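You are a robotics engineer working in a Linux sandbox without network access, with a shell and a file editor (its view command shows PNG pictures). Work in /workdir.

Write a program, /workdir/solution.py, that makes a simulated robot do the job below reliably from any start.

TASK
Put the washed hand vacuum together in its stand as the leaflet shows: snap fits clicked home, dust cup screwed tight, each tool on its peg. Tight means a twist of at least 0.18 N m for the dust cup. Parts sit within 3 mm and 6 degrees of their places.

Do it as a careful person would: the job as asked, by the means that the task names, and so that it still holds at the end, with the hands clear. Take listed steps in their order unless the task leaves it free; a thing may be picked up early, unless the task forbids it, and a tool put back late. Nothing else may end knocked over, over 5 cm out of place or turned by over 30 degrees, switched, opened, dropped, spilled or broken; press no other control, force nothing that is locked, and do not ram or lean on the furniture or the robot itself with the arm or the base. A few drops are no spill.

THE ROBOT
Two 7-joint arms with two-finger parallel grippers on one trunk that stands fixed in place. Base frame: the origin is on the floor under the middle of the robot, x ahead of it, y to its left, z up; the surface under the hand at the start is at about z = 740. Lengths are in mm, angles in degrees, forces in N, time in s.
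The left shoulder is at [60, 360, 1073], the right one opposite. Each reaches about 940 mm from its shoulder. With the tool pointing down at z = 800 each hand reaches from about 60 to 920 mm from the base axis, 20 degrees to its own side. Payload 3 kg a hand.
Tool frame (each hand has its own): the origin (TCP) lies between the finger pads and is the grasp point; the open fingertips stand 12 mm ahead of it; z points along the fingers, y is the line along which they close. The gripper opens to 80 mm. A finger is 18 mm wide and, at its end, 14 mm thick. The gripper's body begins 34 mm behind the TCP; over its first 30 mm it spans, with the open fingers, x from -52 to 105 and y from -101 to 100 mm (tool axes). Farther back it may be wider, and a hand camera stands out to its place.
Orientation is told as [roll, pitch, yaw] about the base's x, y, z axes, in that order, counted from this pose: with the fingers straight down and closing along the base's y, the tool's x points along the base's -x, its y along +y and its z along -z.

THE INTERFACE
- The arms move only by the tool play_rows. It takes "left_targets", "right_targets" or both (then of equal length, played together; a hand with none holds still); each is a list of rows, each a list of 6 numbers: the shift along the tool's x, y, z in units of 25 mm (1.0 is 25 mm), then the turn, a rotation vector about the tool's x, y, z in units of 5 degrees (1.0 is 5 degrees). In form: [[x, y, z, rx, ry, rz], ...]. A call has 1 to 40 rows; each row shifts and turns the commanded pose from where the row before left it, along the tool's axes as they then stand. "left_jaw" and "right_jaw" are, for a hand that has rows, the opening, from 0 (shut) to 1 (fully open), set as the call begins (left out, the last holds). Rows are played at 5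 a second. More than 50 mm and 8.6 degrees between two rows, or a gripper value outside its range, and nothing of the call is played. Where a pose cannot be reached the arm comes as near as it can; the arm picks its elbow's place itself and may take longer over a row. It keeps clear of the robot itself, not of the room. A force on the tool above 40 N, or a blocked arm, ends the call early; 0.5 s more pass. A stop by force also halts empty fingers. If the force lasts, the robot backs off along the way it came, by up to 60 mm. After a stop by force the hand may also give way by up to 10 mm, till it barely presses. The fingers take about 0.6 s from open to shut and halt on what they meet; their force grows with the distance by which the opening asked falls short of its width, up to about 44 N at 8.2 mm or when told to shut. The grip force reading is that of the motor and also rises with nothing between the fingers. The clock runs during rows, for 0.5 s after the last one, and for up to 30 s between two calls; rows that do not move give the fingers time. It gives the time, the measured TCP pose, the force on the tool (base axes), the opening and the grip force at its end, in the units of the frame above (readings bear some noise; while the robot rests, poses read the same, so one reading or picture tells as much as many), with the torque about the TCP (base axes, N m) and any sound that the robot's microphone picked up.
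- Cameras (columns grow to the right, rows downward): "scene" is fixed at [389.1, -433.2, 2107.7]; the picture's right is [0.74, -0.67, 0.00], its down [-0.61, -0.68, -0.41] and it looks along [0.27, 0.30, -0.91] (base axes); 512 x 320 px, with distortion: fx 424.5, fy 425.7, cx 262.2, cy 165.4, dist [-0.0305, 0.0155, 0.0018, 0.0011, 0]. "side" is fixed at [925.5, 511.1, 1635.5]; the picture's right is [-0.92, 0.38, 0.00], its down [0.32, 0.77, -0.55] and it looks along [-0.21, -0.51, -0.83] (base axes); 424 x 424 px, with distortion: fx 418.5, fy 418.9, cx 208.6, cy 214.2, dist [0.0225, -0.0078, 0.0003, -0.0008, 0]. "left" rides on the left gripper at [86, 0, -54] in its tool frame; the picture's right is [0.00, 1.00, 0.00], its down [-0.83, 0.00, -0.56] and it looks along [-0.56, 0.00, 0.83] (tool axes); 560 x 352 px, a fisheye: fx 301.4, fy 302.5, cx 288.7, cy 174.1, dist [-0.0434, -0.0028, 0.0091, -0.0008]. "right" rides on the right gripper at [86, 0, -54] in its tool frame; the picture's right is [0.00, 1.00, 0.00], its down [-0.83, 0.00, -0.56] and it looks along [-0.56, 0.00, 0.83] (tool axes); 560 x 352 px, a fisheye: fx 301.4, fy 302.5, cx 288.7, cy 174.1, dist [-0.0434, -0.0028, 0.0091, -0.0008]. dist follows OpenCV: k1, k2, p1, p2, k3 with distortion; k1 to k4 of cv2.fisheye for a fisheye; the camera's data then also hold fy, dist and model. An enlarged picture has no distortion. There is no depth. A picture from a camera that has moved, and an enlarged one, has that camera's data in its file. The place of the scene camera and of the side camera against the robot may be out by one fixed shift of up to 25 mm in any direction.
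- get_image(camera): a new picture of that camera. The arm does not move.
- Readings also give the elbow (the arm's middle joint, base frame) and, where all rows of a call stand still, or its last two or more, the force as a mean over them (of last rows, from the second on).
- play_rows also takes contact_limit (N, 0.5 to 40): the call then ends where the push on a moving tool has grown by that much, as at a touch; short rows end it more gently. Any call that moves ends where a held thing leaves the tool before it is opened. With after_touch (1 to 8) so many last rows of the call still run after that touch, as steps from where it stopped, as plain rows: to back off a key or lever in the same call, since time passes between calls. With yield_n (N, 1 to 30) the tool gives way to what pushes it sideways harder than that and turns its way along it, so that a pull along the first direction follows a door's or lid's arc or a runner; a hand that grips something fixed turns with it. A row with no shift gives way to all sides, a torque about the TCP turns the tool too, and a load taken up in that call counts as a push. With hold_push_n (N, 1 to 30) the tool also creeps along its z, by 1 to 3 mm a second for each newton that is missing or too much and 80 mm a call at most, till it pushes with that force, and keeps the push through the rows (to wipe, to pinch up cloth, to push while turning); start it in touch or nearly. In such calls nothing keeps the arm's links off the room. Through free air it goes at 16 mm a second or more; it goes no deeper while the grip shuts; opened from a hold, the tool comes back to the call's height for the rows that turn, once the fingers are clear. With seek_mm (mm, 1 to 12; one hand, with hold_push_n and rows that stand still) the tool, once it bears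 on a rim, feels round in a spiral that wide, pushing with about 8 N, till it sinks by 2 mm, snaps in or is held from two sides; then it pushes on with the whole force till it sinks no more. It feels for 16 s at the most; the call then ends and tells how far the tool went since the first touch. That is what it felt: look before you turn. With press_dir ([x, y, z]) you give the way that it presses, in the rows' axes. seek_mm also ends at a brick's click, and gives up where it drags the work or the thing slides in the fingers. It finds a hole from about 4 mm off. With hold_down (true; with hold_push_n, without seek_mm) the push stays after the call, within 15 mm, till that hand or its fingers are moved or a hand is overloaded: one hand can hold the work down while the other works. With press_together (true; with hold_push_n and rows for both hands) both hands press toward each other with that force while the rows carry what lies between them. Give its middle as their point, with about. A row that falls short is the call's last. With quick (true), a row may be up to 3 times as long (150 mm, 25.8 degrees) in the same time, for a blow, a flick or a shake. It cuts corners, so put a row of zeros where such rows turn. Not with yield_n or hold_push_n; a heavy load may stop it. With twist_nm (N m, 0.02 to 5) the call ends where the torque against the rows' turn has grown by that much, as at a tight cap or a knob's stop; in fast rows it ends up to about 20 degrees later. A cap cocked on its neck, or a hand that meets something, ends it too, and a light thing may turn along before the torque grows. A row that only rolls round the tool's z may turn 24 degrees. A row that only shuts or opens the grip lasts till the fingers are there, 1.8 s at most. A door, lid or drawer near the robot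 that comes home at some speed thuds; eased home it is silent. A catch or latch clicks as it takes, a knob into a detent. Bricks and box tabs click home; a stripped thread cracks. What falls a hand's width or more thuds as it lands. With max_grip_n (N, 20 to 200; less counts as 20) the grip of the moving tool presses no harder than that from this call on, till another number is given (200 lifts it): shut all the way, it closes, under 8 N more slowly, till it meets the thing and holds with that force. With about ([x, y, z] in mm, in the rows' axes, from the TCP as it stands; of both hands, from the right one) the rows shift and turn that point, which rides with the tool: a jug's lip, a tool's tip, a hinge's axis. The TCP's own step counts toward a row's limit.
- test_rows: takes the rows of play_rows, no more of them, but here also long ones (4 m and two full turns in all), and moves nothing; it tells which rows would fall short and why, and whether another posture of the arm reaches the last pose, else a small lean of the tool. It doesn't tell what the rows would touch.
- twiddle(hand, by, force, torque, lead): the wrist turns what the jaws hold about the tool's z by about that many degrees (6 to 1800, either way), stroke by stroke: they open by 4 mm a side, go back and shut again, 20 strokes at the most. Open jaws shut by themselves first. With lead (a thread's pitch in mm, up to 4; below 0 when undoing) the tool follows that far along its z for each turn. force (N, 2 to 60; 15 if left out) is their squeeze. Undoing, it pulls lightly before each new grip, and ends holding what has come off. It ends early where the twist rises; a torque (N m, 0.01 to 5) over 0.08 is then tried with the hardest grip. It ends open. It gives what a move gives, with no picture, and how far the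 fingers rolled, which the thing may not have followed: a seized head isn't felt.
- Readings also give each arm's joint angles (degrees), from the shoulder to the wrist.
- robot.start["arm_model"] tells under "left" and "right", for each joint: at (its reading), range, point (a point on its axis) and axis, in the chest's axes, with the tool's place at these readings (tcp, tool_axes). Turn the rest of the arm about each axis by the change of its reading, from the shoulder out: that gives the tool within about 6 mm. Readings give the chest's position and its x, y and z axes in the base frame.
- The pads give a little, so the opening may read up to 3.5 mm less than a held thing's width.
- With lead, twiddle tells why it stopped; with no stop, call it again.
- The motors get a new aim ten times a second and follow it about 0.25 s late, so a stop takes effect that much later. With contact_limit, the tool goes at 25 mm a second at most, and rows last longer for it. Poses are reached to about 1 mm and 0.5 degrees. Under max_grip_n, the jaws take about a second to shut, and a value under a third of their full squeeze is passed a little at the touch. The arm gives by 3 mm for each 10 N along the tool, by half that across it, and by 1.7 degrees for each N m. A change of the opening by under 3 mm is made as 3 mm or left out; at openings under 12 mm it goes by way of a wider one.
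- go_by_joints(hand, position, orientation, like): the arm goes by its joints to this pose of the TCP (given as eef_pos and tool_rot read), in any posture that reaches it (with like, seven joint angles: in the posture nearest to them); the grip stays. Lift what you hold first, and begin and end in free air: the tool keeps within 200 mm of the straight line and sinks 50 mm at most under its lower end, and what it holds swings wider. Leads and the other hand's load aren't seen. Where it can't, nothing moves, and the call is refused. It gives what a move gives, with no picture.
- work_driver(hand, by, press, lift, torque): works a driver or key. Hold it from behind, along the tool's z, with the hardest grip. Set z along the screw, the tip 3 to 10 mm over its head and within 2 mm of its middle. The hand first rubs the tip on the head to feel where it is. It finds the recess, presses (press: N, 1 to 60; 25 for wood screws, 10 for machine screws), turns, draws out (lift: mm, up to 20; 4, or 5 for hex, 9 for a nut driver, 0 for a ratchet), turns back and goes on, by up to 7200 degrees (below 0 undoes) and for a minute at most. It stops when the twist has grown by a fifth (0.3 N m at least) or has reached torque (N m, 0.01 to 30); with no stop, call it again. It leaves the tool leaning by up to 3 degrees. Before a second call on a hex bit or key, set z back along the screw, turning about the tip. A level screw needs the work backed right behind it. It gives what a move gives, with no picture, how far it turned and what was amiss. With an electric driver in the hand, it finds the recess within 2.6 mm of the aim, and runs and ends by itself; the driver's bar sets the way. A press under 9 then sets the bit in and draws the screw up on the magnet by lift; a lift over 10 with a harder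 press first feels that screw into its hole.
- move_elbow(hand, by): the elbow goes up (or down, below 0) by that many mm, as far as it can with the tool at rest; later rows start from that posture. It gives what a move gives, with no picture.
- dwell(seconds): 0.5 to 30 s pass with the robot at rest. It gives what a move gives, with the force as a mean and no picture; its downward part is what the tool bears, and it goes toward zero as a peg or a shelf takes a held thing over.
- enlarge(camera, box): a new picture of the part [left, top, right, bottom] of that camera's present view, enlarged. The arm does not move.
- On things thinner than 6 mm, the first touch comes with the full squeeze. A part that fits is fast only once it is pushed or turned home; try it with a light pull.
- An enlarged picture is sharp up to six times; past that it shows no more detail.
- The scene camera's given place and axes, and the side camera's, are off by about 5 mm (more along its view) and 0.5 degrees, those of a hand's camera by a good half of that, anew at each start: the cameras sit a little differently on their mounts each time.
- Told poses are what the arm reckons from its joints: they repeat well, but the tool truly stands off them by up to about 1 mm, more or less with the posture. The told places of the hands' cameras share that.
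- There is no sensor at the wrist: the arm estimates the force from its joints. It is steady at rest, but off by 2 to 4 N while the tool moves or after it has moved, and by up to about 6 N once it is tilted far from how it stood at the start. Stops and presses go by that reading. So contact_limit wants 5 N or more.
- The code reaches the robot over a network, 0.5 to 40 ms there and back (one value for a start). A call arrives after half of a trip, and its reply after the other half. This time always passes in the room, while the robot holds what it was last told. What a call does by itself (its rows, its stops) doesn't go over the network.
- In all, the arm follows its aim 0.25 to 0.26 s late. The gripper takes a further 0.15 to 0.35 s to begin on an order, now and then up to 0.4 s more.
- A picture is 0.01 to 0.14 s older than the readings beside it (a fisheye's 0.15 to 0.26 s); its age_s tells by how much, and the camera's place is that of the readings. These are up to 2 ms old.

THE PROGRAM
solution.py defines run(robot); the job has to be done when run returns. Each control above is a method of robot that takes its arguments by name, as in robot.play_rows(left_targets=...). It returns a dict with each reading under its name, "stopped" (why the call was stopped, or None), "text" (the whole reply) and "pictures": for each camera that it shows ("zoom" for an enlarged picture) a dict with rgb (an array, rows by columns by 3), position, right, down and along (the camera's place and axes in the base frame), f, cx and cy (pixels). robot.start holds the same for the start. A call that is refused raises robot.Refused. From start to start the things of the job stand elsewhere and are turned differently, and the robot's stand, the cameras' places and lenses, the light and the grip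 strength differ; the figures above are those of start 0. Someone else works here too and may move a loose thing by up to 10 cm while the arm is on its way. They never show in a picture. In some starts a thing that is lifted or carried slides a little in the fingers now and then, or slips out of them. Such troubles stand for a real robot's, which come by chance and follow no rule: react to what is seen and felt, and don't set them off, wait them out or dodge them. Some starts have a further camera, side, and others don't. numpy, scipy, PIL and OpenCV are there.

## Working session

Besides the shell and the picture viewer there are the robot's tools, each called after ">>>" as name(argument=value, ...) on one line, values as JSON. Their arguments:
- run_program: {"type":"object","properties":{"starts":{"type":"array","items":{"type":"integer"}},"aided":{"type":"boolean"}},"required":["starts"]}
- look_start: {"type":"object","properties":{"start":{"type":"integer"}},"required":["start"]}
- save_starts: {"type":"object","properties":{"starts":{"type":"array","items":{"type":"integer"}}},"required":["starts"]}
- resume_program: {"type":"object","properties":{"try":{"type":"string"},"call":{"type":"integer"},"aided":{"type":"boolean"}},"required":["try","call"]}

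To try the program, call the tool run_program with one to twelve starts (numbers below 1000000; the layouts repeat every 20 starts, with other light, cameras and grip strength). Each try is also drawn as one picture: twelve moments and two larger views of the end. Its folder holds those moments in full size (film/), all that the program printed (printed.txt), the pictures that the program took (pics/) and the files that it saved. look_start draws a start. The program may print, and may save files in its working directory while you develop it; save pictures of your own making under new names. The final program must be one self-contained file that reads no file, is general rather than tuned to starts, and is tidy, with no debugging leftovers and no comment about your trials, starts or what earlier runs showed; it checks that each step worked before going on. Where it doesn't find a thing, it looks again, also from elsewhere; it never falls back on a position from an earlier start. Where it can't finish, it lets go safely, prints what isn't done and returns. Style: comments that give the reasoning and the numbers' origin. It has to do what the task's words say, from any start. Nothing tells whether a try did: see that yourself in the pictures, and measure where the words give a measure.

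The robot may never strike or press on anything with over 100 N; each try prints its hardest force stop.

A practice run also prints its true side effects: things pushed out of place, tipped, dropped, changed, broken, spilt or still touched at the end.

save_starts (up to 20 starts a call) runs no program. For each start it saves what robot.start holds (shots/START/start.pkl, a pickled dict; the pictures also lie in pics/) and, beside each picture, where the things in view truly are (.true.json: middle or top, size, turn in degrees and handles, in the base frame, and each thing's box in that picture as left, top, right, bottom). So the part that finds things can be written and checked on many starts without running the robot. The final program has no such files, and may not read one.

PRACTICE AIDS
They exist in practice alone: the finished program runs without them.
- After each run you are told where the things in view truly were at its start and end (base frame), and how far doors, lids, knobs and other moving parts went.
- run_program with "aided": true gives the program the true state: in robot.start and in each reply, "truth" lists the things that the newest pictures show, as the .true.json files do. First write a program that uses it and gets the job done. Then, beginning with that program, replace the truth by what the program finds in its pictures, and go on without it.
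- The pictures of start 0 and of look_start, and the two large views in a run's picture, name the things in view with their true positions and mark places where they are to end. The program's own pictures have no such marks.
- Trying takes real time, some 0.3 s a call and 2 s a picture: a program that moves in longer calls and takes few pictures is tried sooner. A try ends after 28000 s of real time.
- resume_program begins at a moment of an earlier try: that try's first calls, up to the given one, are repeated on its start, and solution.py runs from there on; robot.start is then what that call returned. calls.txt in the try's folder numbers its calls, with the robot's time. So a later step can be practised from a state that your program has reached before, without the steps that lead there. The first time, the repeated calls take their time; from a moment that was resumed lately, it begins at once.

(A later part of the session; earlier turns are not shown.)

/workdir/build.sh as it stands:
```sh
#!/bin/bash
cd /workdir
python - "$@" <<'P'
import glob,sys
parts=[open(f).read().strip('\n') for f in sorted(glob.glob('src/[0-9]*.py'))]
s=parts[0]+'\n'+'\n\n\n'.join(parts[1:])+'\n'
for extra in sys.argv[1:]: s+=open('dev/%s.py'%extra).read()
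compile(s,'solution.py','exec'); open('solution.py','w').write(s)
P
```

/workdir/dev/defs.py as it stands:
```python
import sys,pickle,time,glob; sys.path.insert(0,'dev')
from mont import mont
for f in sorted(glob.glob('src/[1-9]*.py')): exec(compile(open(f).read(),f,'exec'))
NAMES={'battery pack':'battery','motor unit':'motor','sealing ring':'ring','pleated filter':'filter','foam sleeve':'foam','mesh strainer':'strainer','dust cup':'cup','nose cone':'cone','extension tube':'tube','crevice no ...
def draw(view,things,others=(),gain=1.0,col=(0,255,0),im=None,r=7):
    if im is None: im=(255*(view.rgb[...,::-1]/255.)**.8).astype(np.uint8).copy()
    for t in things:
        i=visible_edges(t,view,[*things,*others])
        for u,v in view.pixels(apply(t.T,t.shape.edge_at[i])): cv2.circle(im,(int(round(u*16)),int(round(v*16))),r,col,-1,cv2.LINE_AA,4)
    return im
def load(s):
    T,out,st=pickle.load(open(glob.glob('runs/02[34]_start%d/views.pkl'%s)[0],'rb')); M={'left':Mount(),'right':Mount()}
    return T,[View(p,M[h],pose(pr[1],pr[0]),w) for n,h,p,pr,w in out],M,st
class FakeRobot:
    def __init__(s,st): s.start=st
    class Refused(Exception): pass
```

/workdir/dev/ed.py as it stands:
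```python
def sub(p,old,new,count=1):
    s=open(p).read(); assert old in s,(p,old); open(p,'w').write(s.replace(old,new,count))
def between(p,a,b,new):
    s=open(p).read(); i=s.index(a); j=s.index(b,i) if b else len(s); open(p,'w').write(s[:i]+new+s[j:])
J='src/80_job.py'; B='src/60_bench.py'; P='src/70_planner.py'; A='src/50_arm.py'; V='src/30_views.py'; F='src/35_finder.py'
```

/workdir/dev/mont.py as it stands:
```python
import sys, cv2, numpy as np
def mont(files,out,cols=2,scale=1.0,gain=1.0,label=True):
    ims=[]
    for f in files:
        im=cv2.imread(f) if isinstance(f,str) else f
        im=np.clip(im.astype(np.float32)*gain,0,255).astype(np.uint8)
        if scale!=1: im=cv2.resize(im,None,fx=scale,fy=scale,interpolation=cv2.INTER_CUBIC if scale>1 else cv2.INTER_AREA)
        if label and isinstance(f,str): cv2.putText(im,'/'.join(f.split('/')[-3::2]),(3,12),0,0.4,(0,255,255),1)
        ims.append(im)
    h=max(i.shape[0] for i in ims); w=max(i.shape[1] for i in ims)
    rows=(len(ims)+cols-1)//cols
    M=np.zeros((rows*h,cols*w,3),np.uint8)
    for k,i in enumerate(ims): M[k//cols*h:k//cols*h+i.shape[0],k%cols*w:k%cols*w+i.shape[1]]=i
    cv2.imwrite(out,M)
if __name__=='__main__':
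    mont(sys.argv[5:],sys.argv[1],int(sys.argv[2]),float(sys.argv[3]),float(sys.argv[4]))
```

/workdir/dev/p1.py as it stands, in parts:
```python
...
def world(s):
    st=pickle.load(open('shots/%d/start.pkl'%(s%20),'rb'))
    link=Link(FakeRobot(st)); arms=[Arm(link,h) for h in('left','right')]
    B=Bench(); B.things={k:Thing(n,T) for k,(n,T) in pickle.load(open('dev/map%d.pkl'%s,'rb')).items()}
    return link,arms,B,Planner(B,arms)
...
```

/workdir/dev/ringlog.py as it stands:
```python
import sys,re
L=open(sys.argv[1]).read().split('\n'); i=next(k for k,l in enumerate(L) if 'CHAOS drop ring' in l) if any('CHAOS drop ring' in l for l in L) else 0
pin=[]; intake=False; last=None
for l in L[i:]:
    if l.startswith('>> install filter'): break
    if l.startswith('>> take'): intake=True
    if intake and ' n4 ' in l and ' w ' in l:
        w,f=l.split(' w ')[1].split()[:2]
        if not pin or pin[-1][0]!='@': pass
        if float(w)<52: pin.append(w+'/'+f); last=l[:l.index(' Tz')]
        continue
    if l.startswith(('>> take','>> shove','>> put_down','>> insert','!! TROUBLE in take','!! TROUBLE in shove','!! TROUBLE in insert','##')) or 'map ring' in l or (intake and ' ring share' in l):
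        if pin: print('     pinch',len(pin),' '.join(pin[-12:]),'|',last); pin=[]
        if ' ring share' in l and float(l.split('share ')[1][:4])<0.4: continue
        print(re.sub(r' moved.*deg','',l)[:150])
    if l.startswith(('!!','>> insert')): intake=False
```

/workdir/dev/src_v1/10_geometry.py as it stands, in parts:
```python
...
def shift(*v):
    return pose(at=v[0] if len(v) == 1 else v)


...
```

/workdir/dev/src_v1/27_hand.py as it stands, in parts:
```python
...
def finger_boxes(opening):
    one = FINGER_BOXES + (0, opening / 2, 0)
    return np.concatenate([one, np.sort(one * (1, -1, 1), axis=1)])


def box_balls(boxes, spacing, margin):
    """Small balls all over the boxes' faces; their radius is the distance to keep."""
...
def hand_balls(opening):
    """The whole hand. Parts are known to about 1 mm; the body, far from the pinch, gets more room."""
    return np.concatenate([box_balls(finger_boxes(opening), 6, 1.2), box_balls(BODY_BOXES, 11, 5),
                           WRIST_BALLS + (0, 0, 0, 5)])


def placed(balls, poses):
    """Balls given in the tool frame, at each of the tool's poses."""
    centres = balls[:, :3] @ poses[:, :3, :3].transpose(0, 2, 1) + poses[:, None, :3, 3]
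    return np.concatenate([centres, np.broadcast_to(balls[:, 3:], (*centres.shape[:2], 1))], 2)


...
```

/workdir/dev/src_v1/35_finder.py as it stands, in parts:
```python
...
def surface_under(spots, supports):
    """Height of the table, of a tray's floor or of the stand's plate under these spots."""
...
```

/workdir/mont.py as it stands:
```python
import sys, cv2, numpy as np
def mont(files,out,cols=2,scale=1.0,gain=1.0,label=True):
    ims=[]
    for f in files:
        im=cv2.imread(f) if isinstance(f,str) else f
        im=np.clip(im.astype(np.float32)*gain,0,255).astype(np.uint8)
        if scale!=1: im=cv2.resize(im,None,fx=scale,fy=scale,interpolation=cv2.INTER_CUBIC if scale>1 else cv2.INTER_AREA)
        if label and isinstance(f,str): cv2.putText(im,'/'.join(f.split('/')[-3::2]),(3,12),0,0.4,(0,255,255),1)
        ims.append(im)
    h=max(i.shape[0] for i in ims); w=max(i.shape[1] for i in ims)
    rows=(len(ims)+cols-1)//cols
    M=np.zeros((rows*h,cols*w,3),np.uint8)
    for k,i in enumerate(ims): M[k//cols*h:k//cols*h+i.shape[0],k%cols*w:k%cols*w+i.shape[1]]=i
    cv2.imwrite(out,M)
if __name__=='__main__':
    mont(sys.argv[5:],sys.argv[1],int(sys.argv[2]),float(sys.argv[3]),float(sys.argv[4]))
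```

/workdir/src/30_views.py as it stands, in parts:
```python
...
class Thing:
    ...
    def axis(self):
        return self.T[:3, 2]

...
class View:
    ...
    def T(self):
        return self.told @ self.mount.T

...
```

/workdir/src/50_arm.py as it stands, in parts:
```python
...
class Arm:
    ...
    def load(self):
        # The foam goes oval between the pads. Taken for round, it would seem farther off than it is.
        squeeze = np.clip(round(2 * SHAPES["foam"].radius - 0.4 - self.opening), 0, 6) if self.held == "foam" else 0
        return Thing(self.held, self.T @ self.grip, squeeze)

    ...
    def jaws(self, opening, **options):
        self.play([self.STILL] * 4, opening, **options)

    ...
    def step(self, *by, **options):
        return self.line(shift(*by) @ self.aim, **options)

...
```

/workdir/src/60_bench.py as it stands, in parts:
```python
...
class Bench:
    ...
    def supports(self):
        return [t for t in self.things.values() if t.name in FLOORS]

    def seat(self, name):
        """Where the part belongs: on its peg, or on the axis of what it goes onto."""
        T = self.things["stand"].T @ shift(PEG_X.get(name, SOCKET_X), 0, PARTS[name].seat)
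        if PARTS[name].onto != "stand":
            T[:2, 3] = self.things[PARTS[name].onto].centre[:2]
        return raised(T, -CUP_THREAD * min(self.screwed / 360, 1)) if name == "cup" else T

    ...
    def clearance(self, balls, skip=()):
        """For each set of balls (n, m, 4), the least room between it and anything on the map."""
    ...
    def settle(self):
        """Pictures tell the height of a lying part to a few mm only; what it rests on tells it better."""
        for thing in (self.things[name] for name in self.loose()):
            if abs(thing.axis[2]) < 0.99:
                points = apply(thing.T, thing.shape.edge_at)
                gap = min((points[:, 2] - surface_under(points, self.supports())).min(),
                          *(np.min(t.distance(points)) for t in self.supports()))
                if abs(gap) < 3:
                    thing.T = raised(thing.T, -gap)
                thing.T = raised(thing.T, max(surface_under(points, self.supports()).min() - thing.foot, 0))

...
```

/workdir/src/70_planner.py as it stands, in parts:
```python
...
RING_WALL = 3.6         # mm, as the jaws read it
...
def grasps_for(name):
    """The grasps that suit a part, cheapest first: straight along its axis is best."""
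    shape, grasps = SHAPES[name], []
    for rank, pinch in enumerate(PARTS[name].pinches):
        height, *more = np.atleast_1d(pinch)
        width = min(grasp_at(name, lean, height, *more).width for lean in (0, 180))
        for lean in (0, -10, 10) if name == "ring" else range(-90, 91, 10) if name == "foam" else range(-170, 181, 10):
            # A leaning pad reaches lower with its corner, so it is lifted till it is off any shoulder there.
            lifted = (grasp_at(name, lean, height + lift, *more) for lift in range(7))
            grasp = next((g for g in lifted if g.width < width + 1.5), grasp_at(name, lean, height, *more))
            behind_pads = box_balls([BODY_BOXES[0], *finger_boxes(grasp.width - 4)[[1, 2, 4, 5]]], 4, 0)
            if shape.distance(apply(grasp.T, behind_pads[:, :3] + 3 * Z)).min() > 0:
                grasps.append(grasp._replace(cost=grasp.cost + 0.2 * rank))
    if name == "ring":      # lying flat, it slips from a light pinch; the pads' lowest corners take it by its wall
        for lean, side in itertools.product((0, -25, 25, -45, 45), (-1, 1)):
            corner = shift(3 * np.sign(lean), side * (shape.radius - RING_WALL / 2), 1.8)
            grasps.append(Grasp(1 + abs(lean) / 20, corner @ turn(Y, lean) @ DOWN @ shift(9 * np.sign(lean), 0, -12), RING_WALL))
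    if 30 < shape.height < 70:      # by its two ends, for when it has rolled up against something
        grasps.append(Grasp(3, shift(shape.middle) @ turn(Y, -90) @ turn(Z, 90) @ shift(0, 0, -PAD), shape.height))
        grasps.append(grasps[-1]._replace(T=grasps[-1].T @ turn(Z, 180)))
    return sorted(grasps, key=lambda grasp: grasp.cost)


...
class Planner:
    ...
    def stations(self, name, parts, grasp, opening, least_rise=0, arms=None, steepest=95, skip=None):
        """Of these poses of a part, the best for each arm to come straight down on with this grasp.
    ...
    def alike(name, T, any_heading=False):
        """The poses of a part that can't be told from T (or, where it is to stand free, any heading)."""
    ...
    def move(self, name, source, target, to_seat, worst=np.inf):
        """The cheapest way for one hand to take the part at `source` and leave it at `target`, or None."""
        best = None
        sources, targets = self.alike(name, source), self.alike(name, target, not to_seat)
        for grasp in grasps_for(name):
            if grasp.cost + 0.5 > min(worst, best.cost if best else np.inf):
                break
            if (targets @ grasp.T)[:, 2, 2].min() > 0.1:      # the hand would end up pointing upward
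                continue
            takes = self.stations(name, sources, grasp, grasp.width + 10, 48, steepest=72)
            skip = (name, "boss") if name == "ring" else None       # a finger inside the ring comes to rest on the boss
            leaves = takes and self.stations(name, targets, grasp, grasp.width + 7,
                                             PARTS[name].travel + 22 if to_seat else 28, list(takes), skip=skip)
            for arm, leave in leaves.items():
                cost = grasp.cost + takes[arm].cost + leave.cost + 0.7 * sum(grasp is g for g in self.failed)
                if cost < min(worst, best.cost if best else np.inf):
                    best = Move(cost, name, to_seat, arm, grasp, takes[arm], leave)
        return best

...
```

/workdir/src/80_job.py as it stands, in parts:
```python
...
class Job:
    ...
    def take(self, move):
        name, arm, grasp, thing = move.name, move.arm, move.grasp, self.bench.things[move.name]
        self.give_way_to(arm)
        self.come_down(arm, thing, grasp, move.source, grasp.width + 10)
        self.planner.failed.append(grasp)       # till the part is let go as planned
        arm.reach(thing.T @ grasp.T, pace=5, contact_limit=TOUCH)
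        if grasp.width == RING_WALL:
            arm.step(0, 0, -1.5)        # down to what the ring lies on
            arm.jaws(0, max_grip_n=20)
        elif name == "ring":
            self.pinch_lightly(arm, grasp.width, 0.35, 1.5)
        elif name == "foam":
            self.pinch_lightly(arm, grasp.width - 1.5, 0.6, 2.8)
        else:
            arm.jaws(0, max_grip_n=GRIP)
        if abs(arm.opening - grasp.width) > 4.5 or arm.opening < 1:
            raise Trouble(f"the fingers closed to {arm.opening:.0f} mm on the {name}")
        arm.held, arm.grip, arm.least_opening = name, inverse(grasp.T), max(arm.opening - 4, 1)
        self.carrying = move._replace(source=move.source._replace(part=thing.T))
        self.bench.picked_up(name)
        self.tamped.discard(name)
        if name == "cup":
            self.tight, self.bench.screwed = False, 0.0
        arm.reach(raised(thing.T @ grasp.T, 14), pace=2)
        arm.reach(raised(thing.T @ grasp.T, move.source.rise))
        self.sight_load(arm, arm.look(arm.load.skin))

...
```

```bash
cd /workdir; for s in 2000 2003 2013; do echo == $s; python dev/ringlog.py runs/053_start$s/log.txt | cut -c1-140 | head -30; done
```

```text
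== 2000
## CHAOS drop ring [795.3, 89.1, 959.0]
   map ring [895.2, 283.3, 751.0] 159 [1.2, -0.7, 0.0]
>> take ring cost 7.4 rise 130 130 grasp [5.12, -22.8, 16.65, -0.71, 0.0, -0.71] cpu 138
     pinch 1 13.2/0.1 | 354 play l n4 [840.9, 328.1, 919.8] [-0.1, 0.1, -39.9] F [0.4, -0.9, 2.7]
   fit 48 ring share 0.89 at [894.4, 282.1, 751.1] tilt 19.4 | truth [894.0, 284.0, 751.0] 21 err [0.4, -1.9, 0.1]
   fit 49 ring share 0.89 at [895.2, 282.4, 751.3] tilt 20.0 | truth [894.0, 284.0, 751.0] 21 err [1.2, -1.6, 0.3]
   fit 50 ring share 0.77 at [894.5, 282.1, 751.1] tilt 19.3 | truth [894.0, 284.0, 751.0] 21 err [0.5, -1.9, 0.1]
     pinch 2 13.2/0.0 2.0/18.8 | 363 play l n4 [892.6, 305.6, 763.2] [3.6, 26.0, -173.8] F [0.4, 0.8, 1.1]
   fit 51 ring share 0.89 at [893.4, 281.9, 883.7] tilt 23.9 | truth [892.0, 283.0, 884.0] 23 err [1.4, -1.1, -0.3]
>> put_down left cpu 139
   fit 52 ring share 0.86 at [760.5, 221.1, 891.0] tilt 0.6 | truth [761.0, 223.0, 890.0] 2 err [-0.5, -1.9, 1.0]
     pinch 1 11.0/0.1 | 375 play l n4 [783.2, 224.9, 777.7] [-4.2, 48.7, 88.4] F [0.8, 0.1, 1.6]
>> take ring cost 1.5 rise 130 72 grasp [-1.04, 0.0, 5.41, 0.17, 0.0, -0.98] cpu 141
   fit 53 ring share 0.48 at [760.4, 221.9, 760.7] tilt 0.0 | truth [759.0, 222.0, 761.0] 11 err [1.4, -0.1, -0.3]
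!! TROUBLE in take the ring isn't where it was
   map ring [760.8, 221.5, 760.2] 0 [1.8, -0.5, -0.8]
>> take ring cost 1.7 rise 130 72 grasp [-1.04, 0.0, 5.41, 0.17, 0.0, -0.98] cpu 168
   fit 57 ring share 0.50 at [760.6, 221.9, 760.1] tilt 0.0 | truth [759.0, 222.0, 761.0] 11 err [1.6, -0.1, -0.9]
!! TROUBLE in take the ring isn't where it was
== 2003
## CHAOS drop ring [779.1, 95.0, 958.5]
   map ring [779.6, 110.3, 762.4] 119 [0.6, -0.7, -0.6]
>> shove ring cpu 165
   map ring [776.8, 110.8, 761.1] 53 [0.8, -0.2, 0.1]
>> take ring cost 5.4 rise 130 130 grasp [-0.09, 22.8, 16.48, -0.42, 0.0, -0.91] cpu 194
     pinch 1 13.9/0.1 | 476 play l n4 [824.4, 151.6, 919.6] [0.0, 0.0, -140.0] F [-1.4, 0.6, 0.9]
   fit 55 ring share 0.91 at [776.5, 110.9, 759.6] tilt 52.2 | truth [776.0, 111.0, 761.0] 53 err [0.5, -0.1, -1.4]
   fit 56 ring share 0.89 at [776.1, 111.5, 759.5] tilt 53.2 | truth [776.0, 111.0, 761.0] 53 err [0.1, 0.5, -1.5]
   fit 57 ring share 0.80 at [776.3, 110.7, 759.3] tilt 53.0 | truth [776.0, 111.0, 761.0] 53 err [0.3, -0.3, -1.7]
     pinch 2 13.5/0.1 1.7/16.5 | 485 play l n4 [799.8, 121.8, 767.8] [-2.1, -27.9, -89.1] F [0.6, -1.8, 4.2]
   fit 58 ring share 0.89 at [776.0, 111.5, 888.8] tilt 56.6 | truth [777.0, 112.0, 890.0] 55 err [-1.0, -0.5, -1.2]
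>> put_down left cpu 195
   fit 59 ring share 0.86 at [746.6, 238.1, 889.4] tilt 0.5 | truth [747.0, 240.0, 891.0] 2 err [-0.4, -1.9, -1.6]
     pinch 1 10.6/0.1 | 495 play l n4 [733.3, 255.2, 777.5] [2.0, 28.0, 45.7] F [-2.1, -1.8, 3.3]
>> take ring cost 1.6 rise 130 72 grasp [-1.04, 0.0, 5.41, 0.17, 0.0, -0.98] cpu 196
   fit 60 ring share 0.49 at [747.9, 238.0, 760.4] tilt 0.0 | truth [749.0, 238.0, 760.0] 10 err [-1.1, -0.0, 0.4]
!! TROUBLE in take the ring isn't where it was
   map ring [749.2, 239.4, 760.2] 0 [0.2, 1.4, 0.2]
>> take ring cost 1.7 rise 130 72 grasp [-1.04, 0.0, 5.41, 0.17, 0.0, -0.98] cpu 217
   fit 63 ring share 0.52 at [748.6, 238.2, 760.0] tilt 0.0 | truth [749.0, 238.0, 760.0] 10 err [-0.4, 0.2, 0.0]
!! TROUBLE in take the ring isn't where it was
== 2013
## CHAOS drop ring [701.9, 203.9, 908.9]
!! TROUBLE in insert the ring slipped out of the fingers
   map ring [702.1, 203.9, 749.0] 0 [0.1, -0.1, -2.0]
>> take ring cost 4.5 rise 130 130 grasp [0.0, -22.8, 13.8, 0.0, 0.0, -1.0] cpu 102
     pinch 1 13.9/0.1 | 301 play l n4 [419.9, 419.7, 1060.0] [0.1, 0.0, 0.0] F [-1.1, 1.9, -3.8]
   fit 45 ring share 0.68 at [703.2, 204.8, 749.1] tilt 0.4 | truth [702.0, 204.0, 751.0] 5 err [1.2, 0.8, -1.9]
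   fit 46 ring share 0.61 at [703.3, 205.0, 748.7] tilt 0.8 | truth [702.0, 204.0, 751.0] 5 err [1.3, 1.0, -2.3]
   fit 47 ring share 0.68 at [703.2, 204.9, 749.1] tilt 1.6 | truth [702.0, 204.0, 751.0] 5 err [1.2, 0.9, -1.9]
     pinch 2 13.9/0.0 4.8/22.4 | 311 play l n4 [697.8, 183.5, 760.0] [-1.8, -0.1, -15.1] F [1.5, 0.7, 0.0]
   fit 48 ring share 0.52 at [705.1, 205.4, 879.9] tilt 5.7 | truth [702.0, 204.0, 883.0] 2 err [3.1, 1.4, -3.1]
   fit 49 ring share 0.53 at [705.1, 205.5, 879.9] tilt 6.0 | truth [702.0, 204.0, 883.0] 2 err [3.1, 1.5, -3.1]
   fit 50 ring share 0.87 at [702.5, 204.3, 883.4] tilt 1.2 | truth [702.0, 204.0, 883.0] 2 err [0.5, 0.3, 0.4]
   fit 51 ring share 0.55 at [705.8, 205.6, 879.2] tilt 6.7 | truth [702.0, 204.0, 883.0] 2 err [3.8, 1.6, -3.8]
   fit 52 ring share 0.54 at [706.3, 205.8, 878.7] tilt 7.5 | truth [702.0, 204.0, 883.0] 2 err [4.3, 1.8, -4.3]
>> put_down left cpu 103
   fit 54 ring share 0.89 at [683.1, 247.6, 891.4] tilt 0.4 | truth [683.0, 247.0, 891.0] 1 err [0.1, 0.6, 0.4]
     pinch 1 10.4/0.0 | 320 play l n4 [678.2, 225.4, 774.0] [-0.5, 0.0, -15.2] F [-1.4, 0.1, -0.2]
>> take ring cost 1.5 rise 130 72 grasp [-1.04, 0.0, 5.41, 0.17, 0.0, -0.98] cpu 104
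!! TROUBLE in take the ring isn't where it was
```

```bash
cd /workdir; grep -n -A22 "fit 54 ring" runs/053_start2013/log.txt | cut -c1-200; grep "map first tray\|map second tray\|map filter" runs/053_start2013/log.txt; grep -B6 -A2 "^375 " runs/053_start2000/log.txt | cut -c1-200;  grep -B6 -A2 "^495 " runs/053_start2003/log.txt | cut -c1-200; python dev/mont.py v/a.jpg 3 0.6 1.0 runs/053_start2013/fit05[45].jpg runs/053_start2000/fit05[23].jpg runs/053_start2003/fit059.jpg runs/053_start2003/fit060.jpg
```

```text
387:   fit 54 ring share 0.89 at [683.1, 247.6, 891.4] tilt 0.4 moved [-0.0, 0.2, 0.4] 0.3 deg | truth [683.0, 247.0, 891.0] 1 err [0.1, 0.6, 0.4]
388-318 play l n9 [677.6, 225.1, 792.7] [-0.5, 0.0, -15.2] F [-0.4, 1.7, 0.7] Tz -0.02 w 4.2 19.6 
389-319 play l n16 [678.1, 225.4, 774.0] [-0.5, 0.0, -15.2] F [-1.2, 0.1, 0.0] Tz 0.08 w 4.2 20.2 stopped in row 13 (left hand): the force on the tool changed by as much as was asked; the commanded po
390-320 play l n4 [678.2, 225.4, 774.0] [-0.5, 0.0, -15.2] F [-1.4, 0.1, -0.2] Tz 0.12 w 10.4 0.0 
391-321 play l n10 [677.8, 224.7, 904.1] [-0.5, 0.0, -15.2] F [-0.5, 0.7, -3.2] Tz -0.19 w 10.4 0.0 
392->> take ring cost 1.5 rise 130 72 grasp [-1.04, 0.0, 5.41, 0.17, 0.0, -0.98] cpu 104
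393-322 play l n4 [677.8, 224.7, 904.1] [-0.5, 0.0, -15.2] F [-0.5, 0.7, -3.2] Tz -0.2 w 59.0 0.1 
394-323 go_b l n0 [681.7, 247.4, 894.3] [-0.2, -10.2, 0.2] F [1.1, 0.8, -0.7] Tz -0.02 w 59.0 0.1 
395-324 play l n3 [681.6, 247.5, 893.9] [-0.1, -10.1, 0.0] F [1.3, 1.1, -0.1] Tz 0.08 w 59.0 0.0 
396-   fit 55 ring share 0.36 at [682.1, 246.9, 760.8] tilt 0.0 moved [-1.3, -0.5, 0.0] 0.0 deg | truth [682.0, 246.0, 758.0] 24 err [0.1, 0.9, 2.8]
397-!! TROUBLE in take the ring isn't where it was
398-!! TROUBLE in install the ring isn't where it was
399->> recover cpu 105
400-326 play r n4 [419.9, -419.8, 1060.0] [-0.1, 0.1, -0.1] F [-0.9, -0.2, -0.2] Tz -0.2 w 80.1 0.2 
401-327 play l n4 [681.6, 247.5, 893.9] [-0.1, -10.1, 0.0] F [1.3, 1.1, -0.1] Tz 0.09 w 69.0 0.1 
402-328 go_b l n0 [572.0, 354.9, 1010.5] [0.1, -5.1, 0.2] F [1.3, 1.3, -0.8] Tz 0.14 w 69.0 0.0 
403-329 go_b l n0 [420.3, 419.9, 1060.4] [0.0, -0.1, 0.1] F [2.5, 0.1, -0.7] Tz -0.04 w 69.0 0.1 
404-330 play l n3 [420.8, 419.7, 1060.2] [0.0, 0.1, 0.1] F [2.5, 0.2, -1.0] Tz -0.1 w 69.0 0.1 
405->> survey cpu 105
406-331 play l n4 [420.4, 420.5, 1060.3] [0.0, 0.1, 0.1] F [2.7, -0.2, -1.1] Tz -0.09 w 80.1 0.0 
407-332 go_b l n0 [563.9, 439.0, 1072.0] [1.3, 2.0, -44.9] F [-0.4, 0.9, 0.1] Tz -0.01 w 80.1 0.1 
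408-333 go_b l n0 [700.2, 450.3, 1019.8] [-0.1, 0.1, -90.0] F [0.6, 0.0, -0.3] Tz 0.02 w 80.1 0.2 
409-334 play l n3 [700.1, 449.9, 1019.6] [0.0, 0.1, -89.9] F [0.7, 0.2, -0.2] Tz 0.07 w 80.1 0.0 
   map first tray [696.1, 295.8, 745.0] 0
   map second tray [730.3, -309.8, 745.0] 0
   map filter [777.1, 187.4, 758.7] 90 [0.1, 0.4, 0.7]
   map first tray [730.3, -310.1, 745.0] 0
   map second tray [696.6, 295.6, 745.0] 0
   map filter [776.1, 189.0, 759.1] 91 [0.1, -0.0, 1.1]
   map first tray [730.5, -310.2, 745.0] 0
   map second tray [696.4, 295.5, 745.0] 0
   map filter [776.0, 188.9, 759.1] 91 [-0.0, -0.1, 1.1]
   map first tray [689.2, 273.2, 745.0] 0
   map second tray [729.4, -310.3, 745.0] 0
   map filter [635.7, 558.1, 753.0] 91 [-0.3, 0.1, -0.0]
369 go_b l n0 [805.9, 244.9, 910.2] [-28.9, 10.7, 21.1] F [1.5, -0.8, 0.5] Tz 0.01 w 2.0 18.8 
370 go_b l n0 [782.9, 225.4, 902.6] [-3.8, 49.4, 88.3] F [1.4, -0.1, -0.6] Tz -0.04 w 2.0 18.6  [-2.0, -0.0, 2.0, 3.0, 6.0, -2.0, -5.0]
371 play l n3 [782.8, 225.3, 902.3] [-3.9, 49.3, 88.2] F [1.5, -0.3, -0.7] Tz -0.04 w 2.0 18.6 
   fit 52 ring share 0.86 at [760.5, 221.1, 891.0] tilt 0.6 moved [-0.2, 0.1, 0.4] 0.6 deg | truth [761.0, 223.0, 890.0] 2 err [-0.5, -1.9, 1.0]
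373 play l n9 [783.2, 224.6, 797.1] [-4.2, 48.7, 88.3] F [2.4, -0.4, 1.1] Tz -0.11 w 2.0 18.6 
374 play l n16 [783.2, 224.9, 777.5] [-4.2, 48.7, 88.4] F [1.3, 0.2, 1.4] Tz 0.11 w 2.0 18.8 stopped in row 13 (left hand): the force on the tool changed by as much as was asked; the commanded pose no
375 play l n4 [783.2, 224.9, 777.7] [-4.2, 48.7, 88.4] F [0.8, 0.1, 1.6] Tz 0.13 w 11.0 0.1 
376 play l n10 [783.0, 225.0, 907.1] [-4.2, 48.7, 88.3] F [0.7, -1.8, 1.3] Tz -0.16 w 11.0 0.1 
>> take ring cost 1.5 rise 130 72 grasp [-1.04, 0.0, 5.41, 0.17, 0.0, -0.98] cpu 141
489 go_b l n0 [765.7, 187.8, 930.2] [-22.8, 3.0, -24.4] F [-0.7, -1.4, -0.7] Tz -0.07 w 1.7 16.7 
490 go_b l n0 [732.5, 255.8, 904.4] [2.3, 28.6, 45.7] F [0.7, -1.0, -0.6] Tz -0.04 w 1.7 16.7  [-5.0, 4.0, 7.0, -7.0, -4.0, 6.0, 3.0]
491 play l n3 [732.6, 255.6, 904.4] [2.2, 28.5, 45.6] F [0.7, -1.0, -0.6] Tz -0.03 w 1.7 16.1 
   fit 59 ring share 0.86 at [746.6, 238.1, 889.4] tilt 0.5 moved [-0.2, 0.0, -1.1] 0.5 deg | truth [747.0, 240.0, 891.0] 2 err [-0.4, -1.9, -1.6]
493 play l n9 [732.4, 255.3, 800.8] [2.3, 28.1, 45.6] F [-1.1, -3.8, -1.0] Tz 0.01 w 1.7 16.7 
494 play l n16 [732.9, 255.2, 777.4] [2.2, 28.1, 45.6] F [-2.0, -2.4, 2.8] Tz 0.05 w 1.7 16.7 
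495 play l n4 [733.3, 255.2, 777.5] [2.0, 28.0, 45.7] F [-2.1, -1.8, 3.3] Tz 0.09 w 10.6 0.1 
496 play l n10 [732.5, 255.5, 906.0] [2.2, 28.1, 45.8] F [0.7, -2.9, 0.2] Tz -0.11 w 10.6 0.1 
>> take ring cost 1.6 rise 130 72 grasp [-1.04, 0.0, 5.41, 0.17, 0.0, -0.98] cpu 196
```

View /workdir/v/a.jpg

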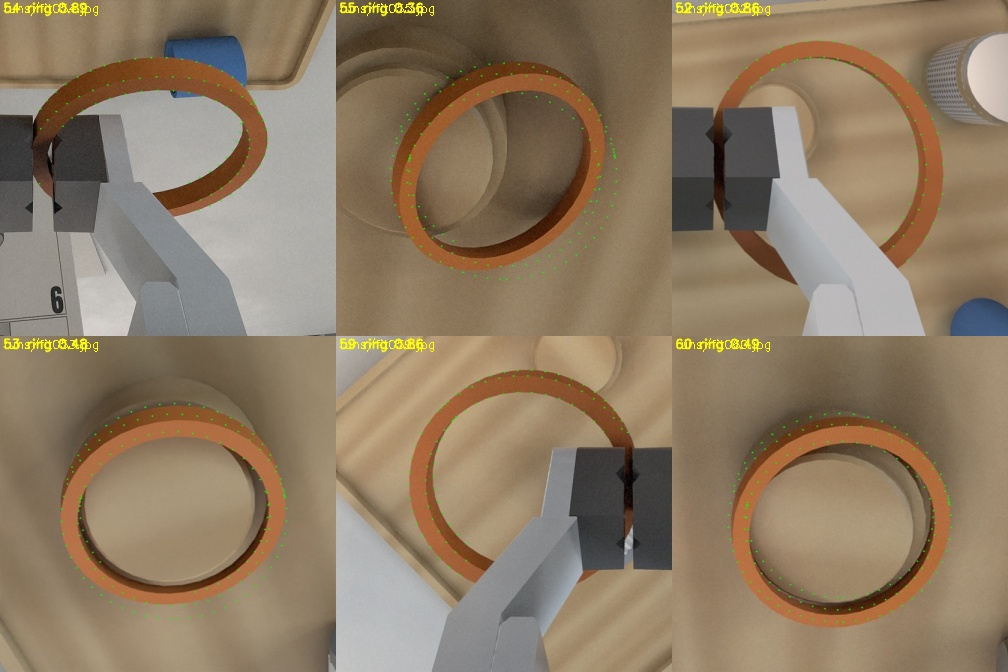

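```bash
cd /workdir; grep -n -A24 "^301 " runs/053_start2013/log.txt | cut -c1-170; python dev/mont.py v/a.jpg 3 0.6 1.0 runs/053_start2013/fit04[57].jpg runs/053_start2013/fit050.jpg
```

```text
364:301 play l n4 [419.9, 419.7, 1060.0] [0.1, 0.0, 0.0] F [-1.1, 1.9, -3.8] Tz -0.16 w 13.9 0.1 
365-302 go_b l n0 [533.7, 370.1, 1044.9] [1.1, 0.2, -4.6] F [0.8, 0.5, -0.1] Tz -0.08 w 13.9 0.1 
366-303 go_b l n0 [633.0, 287.5, 987.9] [1.0, 0.3, -9.8] F [0.8, 0.6, 0.3] Tz 0.15 w 13.9 0.1 
367-304 go_b l n0 [696.7, 182.1, 889.8] [0.0, -0.1, -15.2] F [-0.1, 0.9, -0.4] Tz -0.09 w 13.9 0.1 
368-305 play l n3 [695.9, 181.9, 890.3] [0.0, -0.2, -15.1] F [0.0, 1.1, -0.6] Tz -0.12 w 13.9 0.0 
369-   fit 45 ring share 0.68 at [703.2, 204.8, 749.1] tilt 0.4 moved [1.1, 0.8, 0.2] 0.4 deg | truth [702.0, 204.0, 751.0] 5 err [1.2, 0.8, -1.9]
370-307 play l n8 [697.2, 182.8, 792.5] [-0.5, 0.0, -15.1] F [0.6, 0.6, 0.4] Tz 0.13 w 13.9 0.0 
371-   fit 46 ring share 0.61 at [703.3, 205.0, 748.7] tilt 0.8 moved [0.1, 0.3, -0.4] 0.4 deg | truth [702.0, 204.0, 751.0] 5 err [1.3, 1.0, -2.3]
372-   fit 47 ring share 0.68 at [703.2, 204.9, 749.1] tilt 1.6 moved [-0.1, -0.2, 0.4] 0.8 deg | truth [702.0, 204.0, 751.0] 5 err [1.2, 0.9, -1.9]
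373-309 play l n10 [697.7, 183.3, 760.9] [-1.9, -0.1, -15.1] F [1.2, 0.8, -0.1] Tz -0.05 w 13.9 0.0 
374-310 play l n4 [697.7, 183.5, 760.0] [-1.9, -0.1, -15.1] F [1.2, 0.7, 0.0] Tz 0.0 w 13.9 0.0 
375-311 play l n4 [697.8, 183.5, 760.0] [-1.8, -0.1, -15.1] F [1.5, 0.7, 0.0] Tz -0.18 w 4.8 22.4 
376-312 play l n11 [697.7, 182.7, 774.9] [-1.8, -0.1, -14.8] F [0.9, 1.2, -4.9] Tz -0.1 w 4.8 22.0 
377-313 play l n9 [697.3, 182.6, 891.3] [-1.9, -0.1, -14.8] F [1.8, 0.2, -1.2] Tz 0.02 w 4.2 20.2 
378-   fit 48 ring share 0.52 at [705.1, 205.4, 879.9] tilt 5.7 moved [2.1, 1.1, 0.7] 5.9 deg | truth [702.0, 204.0, 883.0] 2 err [3.1, 1.4, -3.1]
379-   fit 49 ring share 0.53 at [705.1, 205.5, 879.9] tilt 6.0 moved [0.3, 1.6, 0.4] 14.2 deg | truth [702.0, 204.0, 883.0] 2 err [3.1, 1.5, -3.1]
380-   fit 50 ring share 0.87 at [702.5, 204.3, 883.4] tilt 1.2 moved [1.2, -0.5, 3.8] 19.9 deg | truth [702.0, 204.0, 883.0] 2 err [0.5, 0.3, 0.4]
381-   fit 51 ring share 0.55 at [705.8, 205.6, 879.2] tilt 6.7 moved [2.8, 1.4, 9.9] 7.0 deg | truth [702.0, 204.0, 883.0] 2 err [3.8, 1.6, -3.8]
382-   fit 52 ring share 0.54 at [706.3, 205.8, 878.7] tilt 7.5 moved [1.5, 1.9, 9.1] 12.8 deg | truth [702.0, 204.0, 883.0] 2 err [4.3, 1.8, -4.3]
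383-   fit 53 ring share 0.38 at [699.9, 208.0, 865.3] tilt 40.3 moved [-1.4, 3.3, -4.2] 20.4 deg | truth [702.0, 204.0, 883.0] 2 err [-2.1, 4.0, -17.7]
384->> put_down left cpu 103
385-315 go_b l n0 [677.5, 226.0, 898.9] [-0.9, -0.3, -15.2] F [1.7, -0.3, -0.2] Tz -0.1 w 4.2 20.8 
386-316 play l n3 [677.7, 225.6, 898.5] [-0.9, -0.2, -15.2] F [1.7, -0.1, -0.3] Tz 0.0 w 4.2 20.4 
387-   fit 54 ring share 0.89 at [683.1, 247.6, 891.4] tilt 0.4 moved [-0.0, 0.2, 0.4] 0.3 deg | truth [683.0, 247.0, 891.0] 1 err [0.1, 0.6, 0.4]
388-318 play l n9 [677.6, 225.1, 792.7] [-0.5, 0.0, -15.2] F [-0.4, 1.7, 0.7] Tz -0.02 w 4.2 19.6 
```

View /workdir/v/a.jpg

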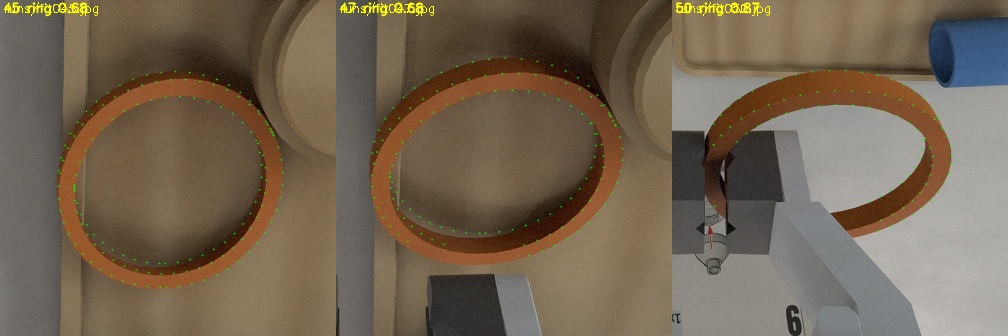

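```bash
cd /workdir; export OMP_NUM_THREADS=1 OPENBLAS_NUM_THREADS=1; cat > /tmp/e.py <<'E'
exec(open('dev/ed.py').read())
sub(F,'''    if abs(thing.axis[2]) < 0.99:
        return mm, mm, mm ** 2 / 6 + 0.1, 2, 2, 3 * mm       # it may lie across a rim''','''    if abs(thing.axis[2]) < 0.99 or thing.name == "ring":
        return mm, mm, mm ** 2 / 6 + 0.1, 2, 2, 3 * mm       # it may lie across a rim''')
sub(J,'''        if grasp.width == RING_WALL:
            arm.step(0, 0, -1.5)        # down to what the ring lies on
            arm.jaws(0, max_grip_n=20)
''','''        least, most = grasp.width - 4.5, grasp.width + 4.5
        if grasp.width == RING_WALL:
            least, most = 1, RING_WALL + 0.6        # a tray's rim would read 4.8
            arm.step(0, 0, -1.5)                    # down to what the ring lies on
            arm.jaws(0, max_grip_n=20)
''')
sub(J,'''        if abs(arm.opening - grasp.width) > 4.5 or arm.opening < 1:''','''        if not least < arm.opening < most:''')
sub(P,'''            takes = self.stations(name, sources, grasp, grasp.width + 10, 48, steepest=72)
''','''            # Fingers that close on the ring's wall must not have a tray's rim between them.
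            grounds = [surface_under((sources @ grasp.T @ shift(0, y, 12))[:, :3, 3], self.bench.supports()) for y in (-16, 16)]
            usable = (grounds[0] == grounds[1]) | (grasp.width != RING_WALL)
            takes = self.stations(name, sources[usable], grasp, grasp.width + 10, 48, steepest=72)
''')
E
python /tmp/e.py; ./build.sh; python dev/ringlog.py runs/053_start2007/log.txt | cut -c1-140 | head; cat dev/p1.py | head -24; cat > dev/p8.py <<'E'
exec(open('dev/p1.py').read().split("if __name__")[0])
import glob
def from_run(run,s,k=-1):
    link,arms,B,P=world(s)
    n,things,seated,ms,t=pickle.load(open(sorted(glob.glob(f'runs/{run}/state*.pkl'))[k],'rb'))
    B.things={k:Thing(*v) for k,v in things.items()}; B.seated=list(seated); return B,P
if __name__=='__main__':
  B,P=from_run('053_start2007',107); t=B.things['ring']; print(t.centre,t.axis,B.seat('tube')[:3,3])
  S=P.alike('ring',t.T)
  for g in grasps_for('ring'):
    out=[]
    for op in (13.6,10,8):
        fingers=B.clearance(placed(box_balls(finger_boxes(op),6,1.2),S@g.T),('ring',)); hand=B.clearance(placed(hand_balls(round(op)),S@g.T),('ring',))
        out+=[fingers.max().round(1),hand.max().round(1),len(P.stations('ring',S,g,op,48,steepest=72)),'|']
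    print(g.T[:3,3].round(),g.T[:3,2].round(1),*out)
E
python dev/p8.py
```

```text
## CHAOS drop ring [675.3, 63.6, 961.3]
   map ring [679.8, 53.6, 762.8] 0 [-0.2, 0.6, 0.8]
>> shove ring cpu 85
   map ring [679.3, 53.2, 762.9] 0 [-0.7, 0.2, 0.9]
>> shove ring cpu 113
   map ring [670.2, 52.4, 762.7] 0 [-0.8, -0.6, 0.7]
>> shove ring cpu 139
   map ring [670.4, 53.9, 762.8] 0 [-0.6, 0.9, 0.8]
>> shove ring cpu 162
   map ring [669.9, 53.2, 762.8] 0 [-1.1, 0.2, 0.8]
exec(open('dev/defs.py').read())
def world(s):
    st=pickle.load(open('shots/%d/start.pkl'%(s%20),'rb'))
    link=Link(FakeRobot(st)); arms=[Arm(link,h) for h in('left','right')]
    B=Bench(); B.things={k:Thing(n,T) for k,(n,T) in pickle.load(open('dev/map%d.pkl'%s,'rb')).items()}
    return link,arms,B,Planner(B,arms)
def lean(g): 
    return round(math.degrees(math.atan2(-g.T[0,2],-g.T[2,2]))) if abs(g.T[1,2])<1e-6 else ('y',round(math.degrees(math.atan2(-g.T[1,2],-g.T[2,2]))))
if __name__=='__main__':
  for s in map(int,sys.argv[1:]):
    link,arms,B,P=world(s); out=[]; t0=time.time()
    for name in PARTS:
        for k in range(4):
            try: who,m,last=P.first_move(name)
            except Trouble as e: out.append('!!'+str(e)); m=None; B.things[name].T=B.seat(name); break
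            out.append('%s%s:%s l%s h%.0f c%.1f'%(who[:4],'' if last else '>spot',m.arm.side[0],lean(m.grasp),apply(m.grasp.T,PAD*Z)[2],m.cost))
            B.things[who].T=raised(m.target.part,-RING_DROP if who=='ring' else 0)
            if last: break
        B.seated.append(name)
    print(s,round(time.time()-t0),' | '.join(out),flush=True)
[671.75491133  52.9208013  762.54123346] [-3.97284264e-04  6.34557649e-04  9.99999720e-01] [678.2087283   44.52252046 760.74063466]
[0. 0. 6.] [ 0.  0. -1.] -8.4 -16.4 0 | -8.4 -16.4 0 | -8.4 -16.4 0 |
[-1.  0.  5.] [ 0.2  0.  -1. ] -10.0 -10.0 0 | -10.0 -10.0 0 | -10.0 -10.0 0 |
[1. 0. 5.] [-0.2  0.  -1. ] -10.0 -10.0 0 | -10.0 -10.0 0 | -10.0 -10.0 0 |
[  0. -23.  14.] [ 0.  0. -1.] -2.7 -4.2 0 | -2.2 -3.9 0 | -1.3 -3.9 0 |
[ 0. 23. 14.] [ 0.  0. -1.] -2.7 -4.7 0 | -2.2 -3.2 0 | -1.3 -4.2 0 |
[  0. -23.  16.] [ 0.4  0.  -0.9] -0.2 -5.0 0 | -0.2 -5.0 0 | -0.2 -5.0 0 |
[ 0. 23. 16.] [ 0.4  0.  -0.9] -1.3 -2.7 0 | -0.4 -2.2 0 | -0.3 -1.3 0 |
[ -0. -23.  16.] [-0.4  0.  -0.9] -1.3 -5.0 0 | -0.4 -5.0 0 | -0.3 -5.0 0 |
[-0. 23. 16.] [-0.4  0.  -0.9] -0.2 -5.0 0 | -0.2 -5.0 0 | -0.2 -5.0 0 |
[ -5. -23.  17.] [ 0.7  0.  -0.7] -2.2 -14.9 0 | -2.2 -14.9 0 | -1.4 -14.9 0 |
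[-5. 23. 17.] [ 0.7  0.  -0.7] -0.2 -14.9 0 | -0.2 -14.9 0 | -0.2 -14.9 0 |
[  5. -23.  17.] [-0.7  0.  -0.7] -0.2 -4.6 0 | -0.2 -4.2 0 | -0.2 -3.7 0 |
[ 5. 23. 17.] [-0.7  0.  -0.7] -2.2 -5.7 0 | -2.2 -5.7 0 | -1.4 -5.7 0 |
```

```bash
cd /workdir; export OMP_NUM_THREADS=1 OPENBLAS_NUM_THREADS=1; cat > /tmp/e.py <<'E'
exec(open('dev/ed.py').read())
sub(P,'RING_WALL / 2), 1.8)','RING_WALL / 2), 3)')
sub(J,'arm.step(0, 0, -1.5)   ','arm.step(0, 0, -2.7)   ')
E
python /tmp/e.py; ./build.sh; python dev/p8.py | tail -10; grep -A300 "CHAOS drop battery" runs/050_start2003/log.txt | grep "CHAOS\|map batt\|map leaf\|TROUBLE\|>> shove\|>> take\| battery share\|tray" | cut -c1-170 | head -20; ls runs/050_start2003/film | tail -3
```

```text
[  0. -23.  15.] [ 0.  0. -1.] -1.4 -4.2 0 | -1.4 -3.1 0 | -0.9 -3.1 0 |
[ 0. 23. 15.] [ 0.  0. -1.] -1.4 -4.7 0 | -1.4 -3.4 0 | -0.9 -4.2 0 |
[  0. -23.  18.] [ 0.4  0.  -0.9] 0.9 -6.0 0 | 1.0 -6.0 0 | 1.0 -6.0 0 |
[ 0. 23. 18.] [ 0.4  0.  -0.9] -0.9 -1.4 0 | 0.2 -1.4 0 | 0.9 -1.0 0 |
[ -0. -23.  18.] [-0.4  0.  -0.9] -0.9 -4.2 0 | 0.2 -3.7 0 | 0.9 -3.7 0 |
[-0. 23. 18.] [-0.4  0.  -0.9] 0.9 -6.0 0 | 1.0 -6.0 0 | 1.0 -6.0 0 |
[ -5. -23.  18.] [ 0.7  0.  -0.7] -2.2 -13.7 0 | -2.2 -13.7 0 | -1.4 -13.7 0 |
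[-5. 23. 18.] [ 0.7  0.  -0.7] 1.0 -13.7 0 | 1.0 -13.7 0 | 1.0 -13.7 0 |
[  5. -23.  18.] [-0.7  0.  -0.7] 1.0 -4.2 0 | 1.0 -3.7 0 | 1.0 -3.3 0 |
[ 5. 23. 18.] [-0.7  0.  -0.7] -2.2 -6.7 0 | -2.2 -6.7 0 | -1.4 -6.7 0 |
## CHAOS drop battery [813.6, 103.3, 941.5]
!! TROUBLE in install the battery slipped out of the fingers
   fit 17 battery share 0.56 at [917.3, 133.9, 765.0] tilt 90.8 moved [-0.2, 0.5, -0.5] 3.7 deg | truth [917.0, 134.0, 764.0] 90 err [0.3, -0.1, 1.0]
   fit 18 battery share 0.54 at [917.5, 134.1, 764.8] tilt 89.7 moved [0.3, 0.1, -0.3] 2.6 deg | truth [917.0, 134.0, 764.0] 90 err [0.5, 0.1, 0.8]
   map first tray [787.3, -346.4, 745.0] 0
   map second tray [749.5, 288.5, 745.0] 0
   map leaflet [1015.5, -17.6, 869.3] 60
   map battery [917.5, 134.1, 764.8] 90 [0.5, 0.1, 0.8]
   fit 21 battery share 0.58 at [917.8, 134.3, 764.4] tilt 89.8 moved [0.2, 0.3, -0.4] 0.4 deg | truth [917.0, 134.0, 764.0] 90 err [0.8, 0.3, 0.4]
   fit 22 battery share 0.30 at [913.8, 125.9, 764.8] tilt 93.3 moved [0.4, 1.2, 0.0] 4.1 deg | truth [917.0, 134.0, 764.0] 90 err [-3.2, -8.1, 0.8]
   fit 23 battery share 0.58 at [917.8, 134.4, 764.3] tilt 89.8 moved [0.0, 0.0, -0.1] 0.7 deg | truth [917.0, 134.0, 764.0] 90 err [0.8, 0.4, 0.3]
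>> shove battery cpu 151
   fit 24 battery share 0.59 at [923.5, 153.4, 764.3] tilt 90.2 moved [0.9, 0.5, -0.3] 1.0 deg | truth [923.0, 154.0, 765.0] 90 err [0.5, -0.6, -0.7]
   fit 25 battery share 0.61 at [924.2, 153.4, 763.9] tilt 90.0 moved [0.7, 0.1, -0.4] 13.3 deg | truth [923.0, 154.0, 765.0] 90 err [1.2, -0.6, -1.1]
   map first tray [787.2, -346.4, 745.0] 0
   map second tray [749.7, 288.5, 745.0] 0
   map leaflet [1026.0, -37.0, 869.3] 60
   map battery [924.2, 153.4, 764.6] 90 [1.2, -0.6, -0.4]
   fit 26 battery share 0.58 at [923.6, 154.0, 764.3] tilt 89.8 moved [-0.5, 0.6, -0.3] 0.9 deg | truth [923.0, 154.0, 765.0] 90 err [0.6, -0.0, -0.7]
   fit 27 battery share 0.35 at [921.3, 149.2, 764.9] tilt 105.4 moved [1.0, 5.2, 0.3] 17.1 deg | truth [923.0, 154.0, 765.0] 90 err [-1.7, -4.8, -0.1]
09_802s.png
10_938s.png
11_1052s.png
```

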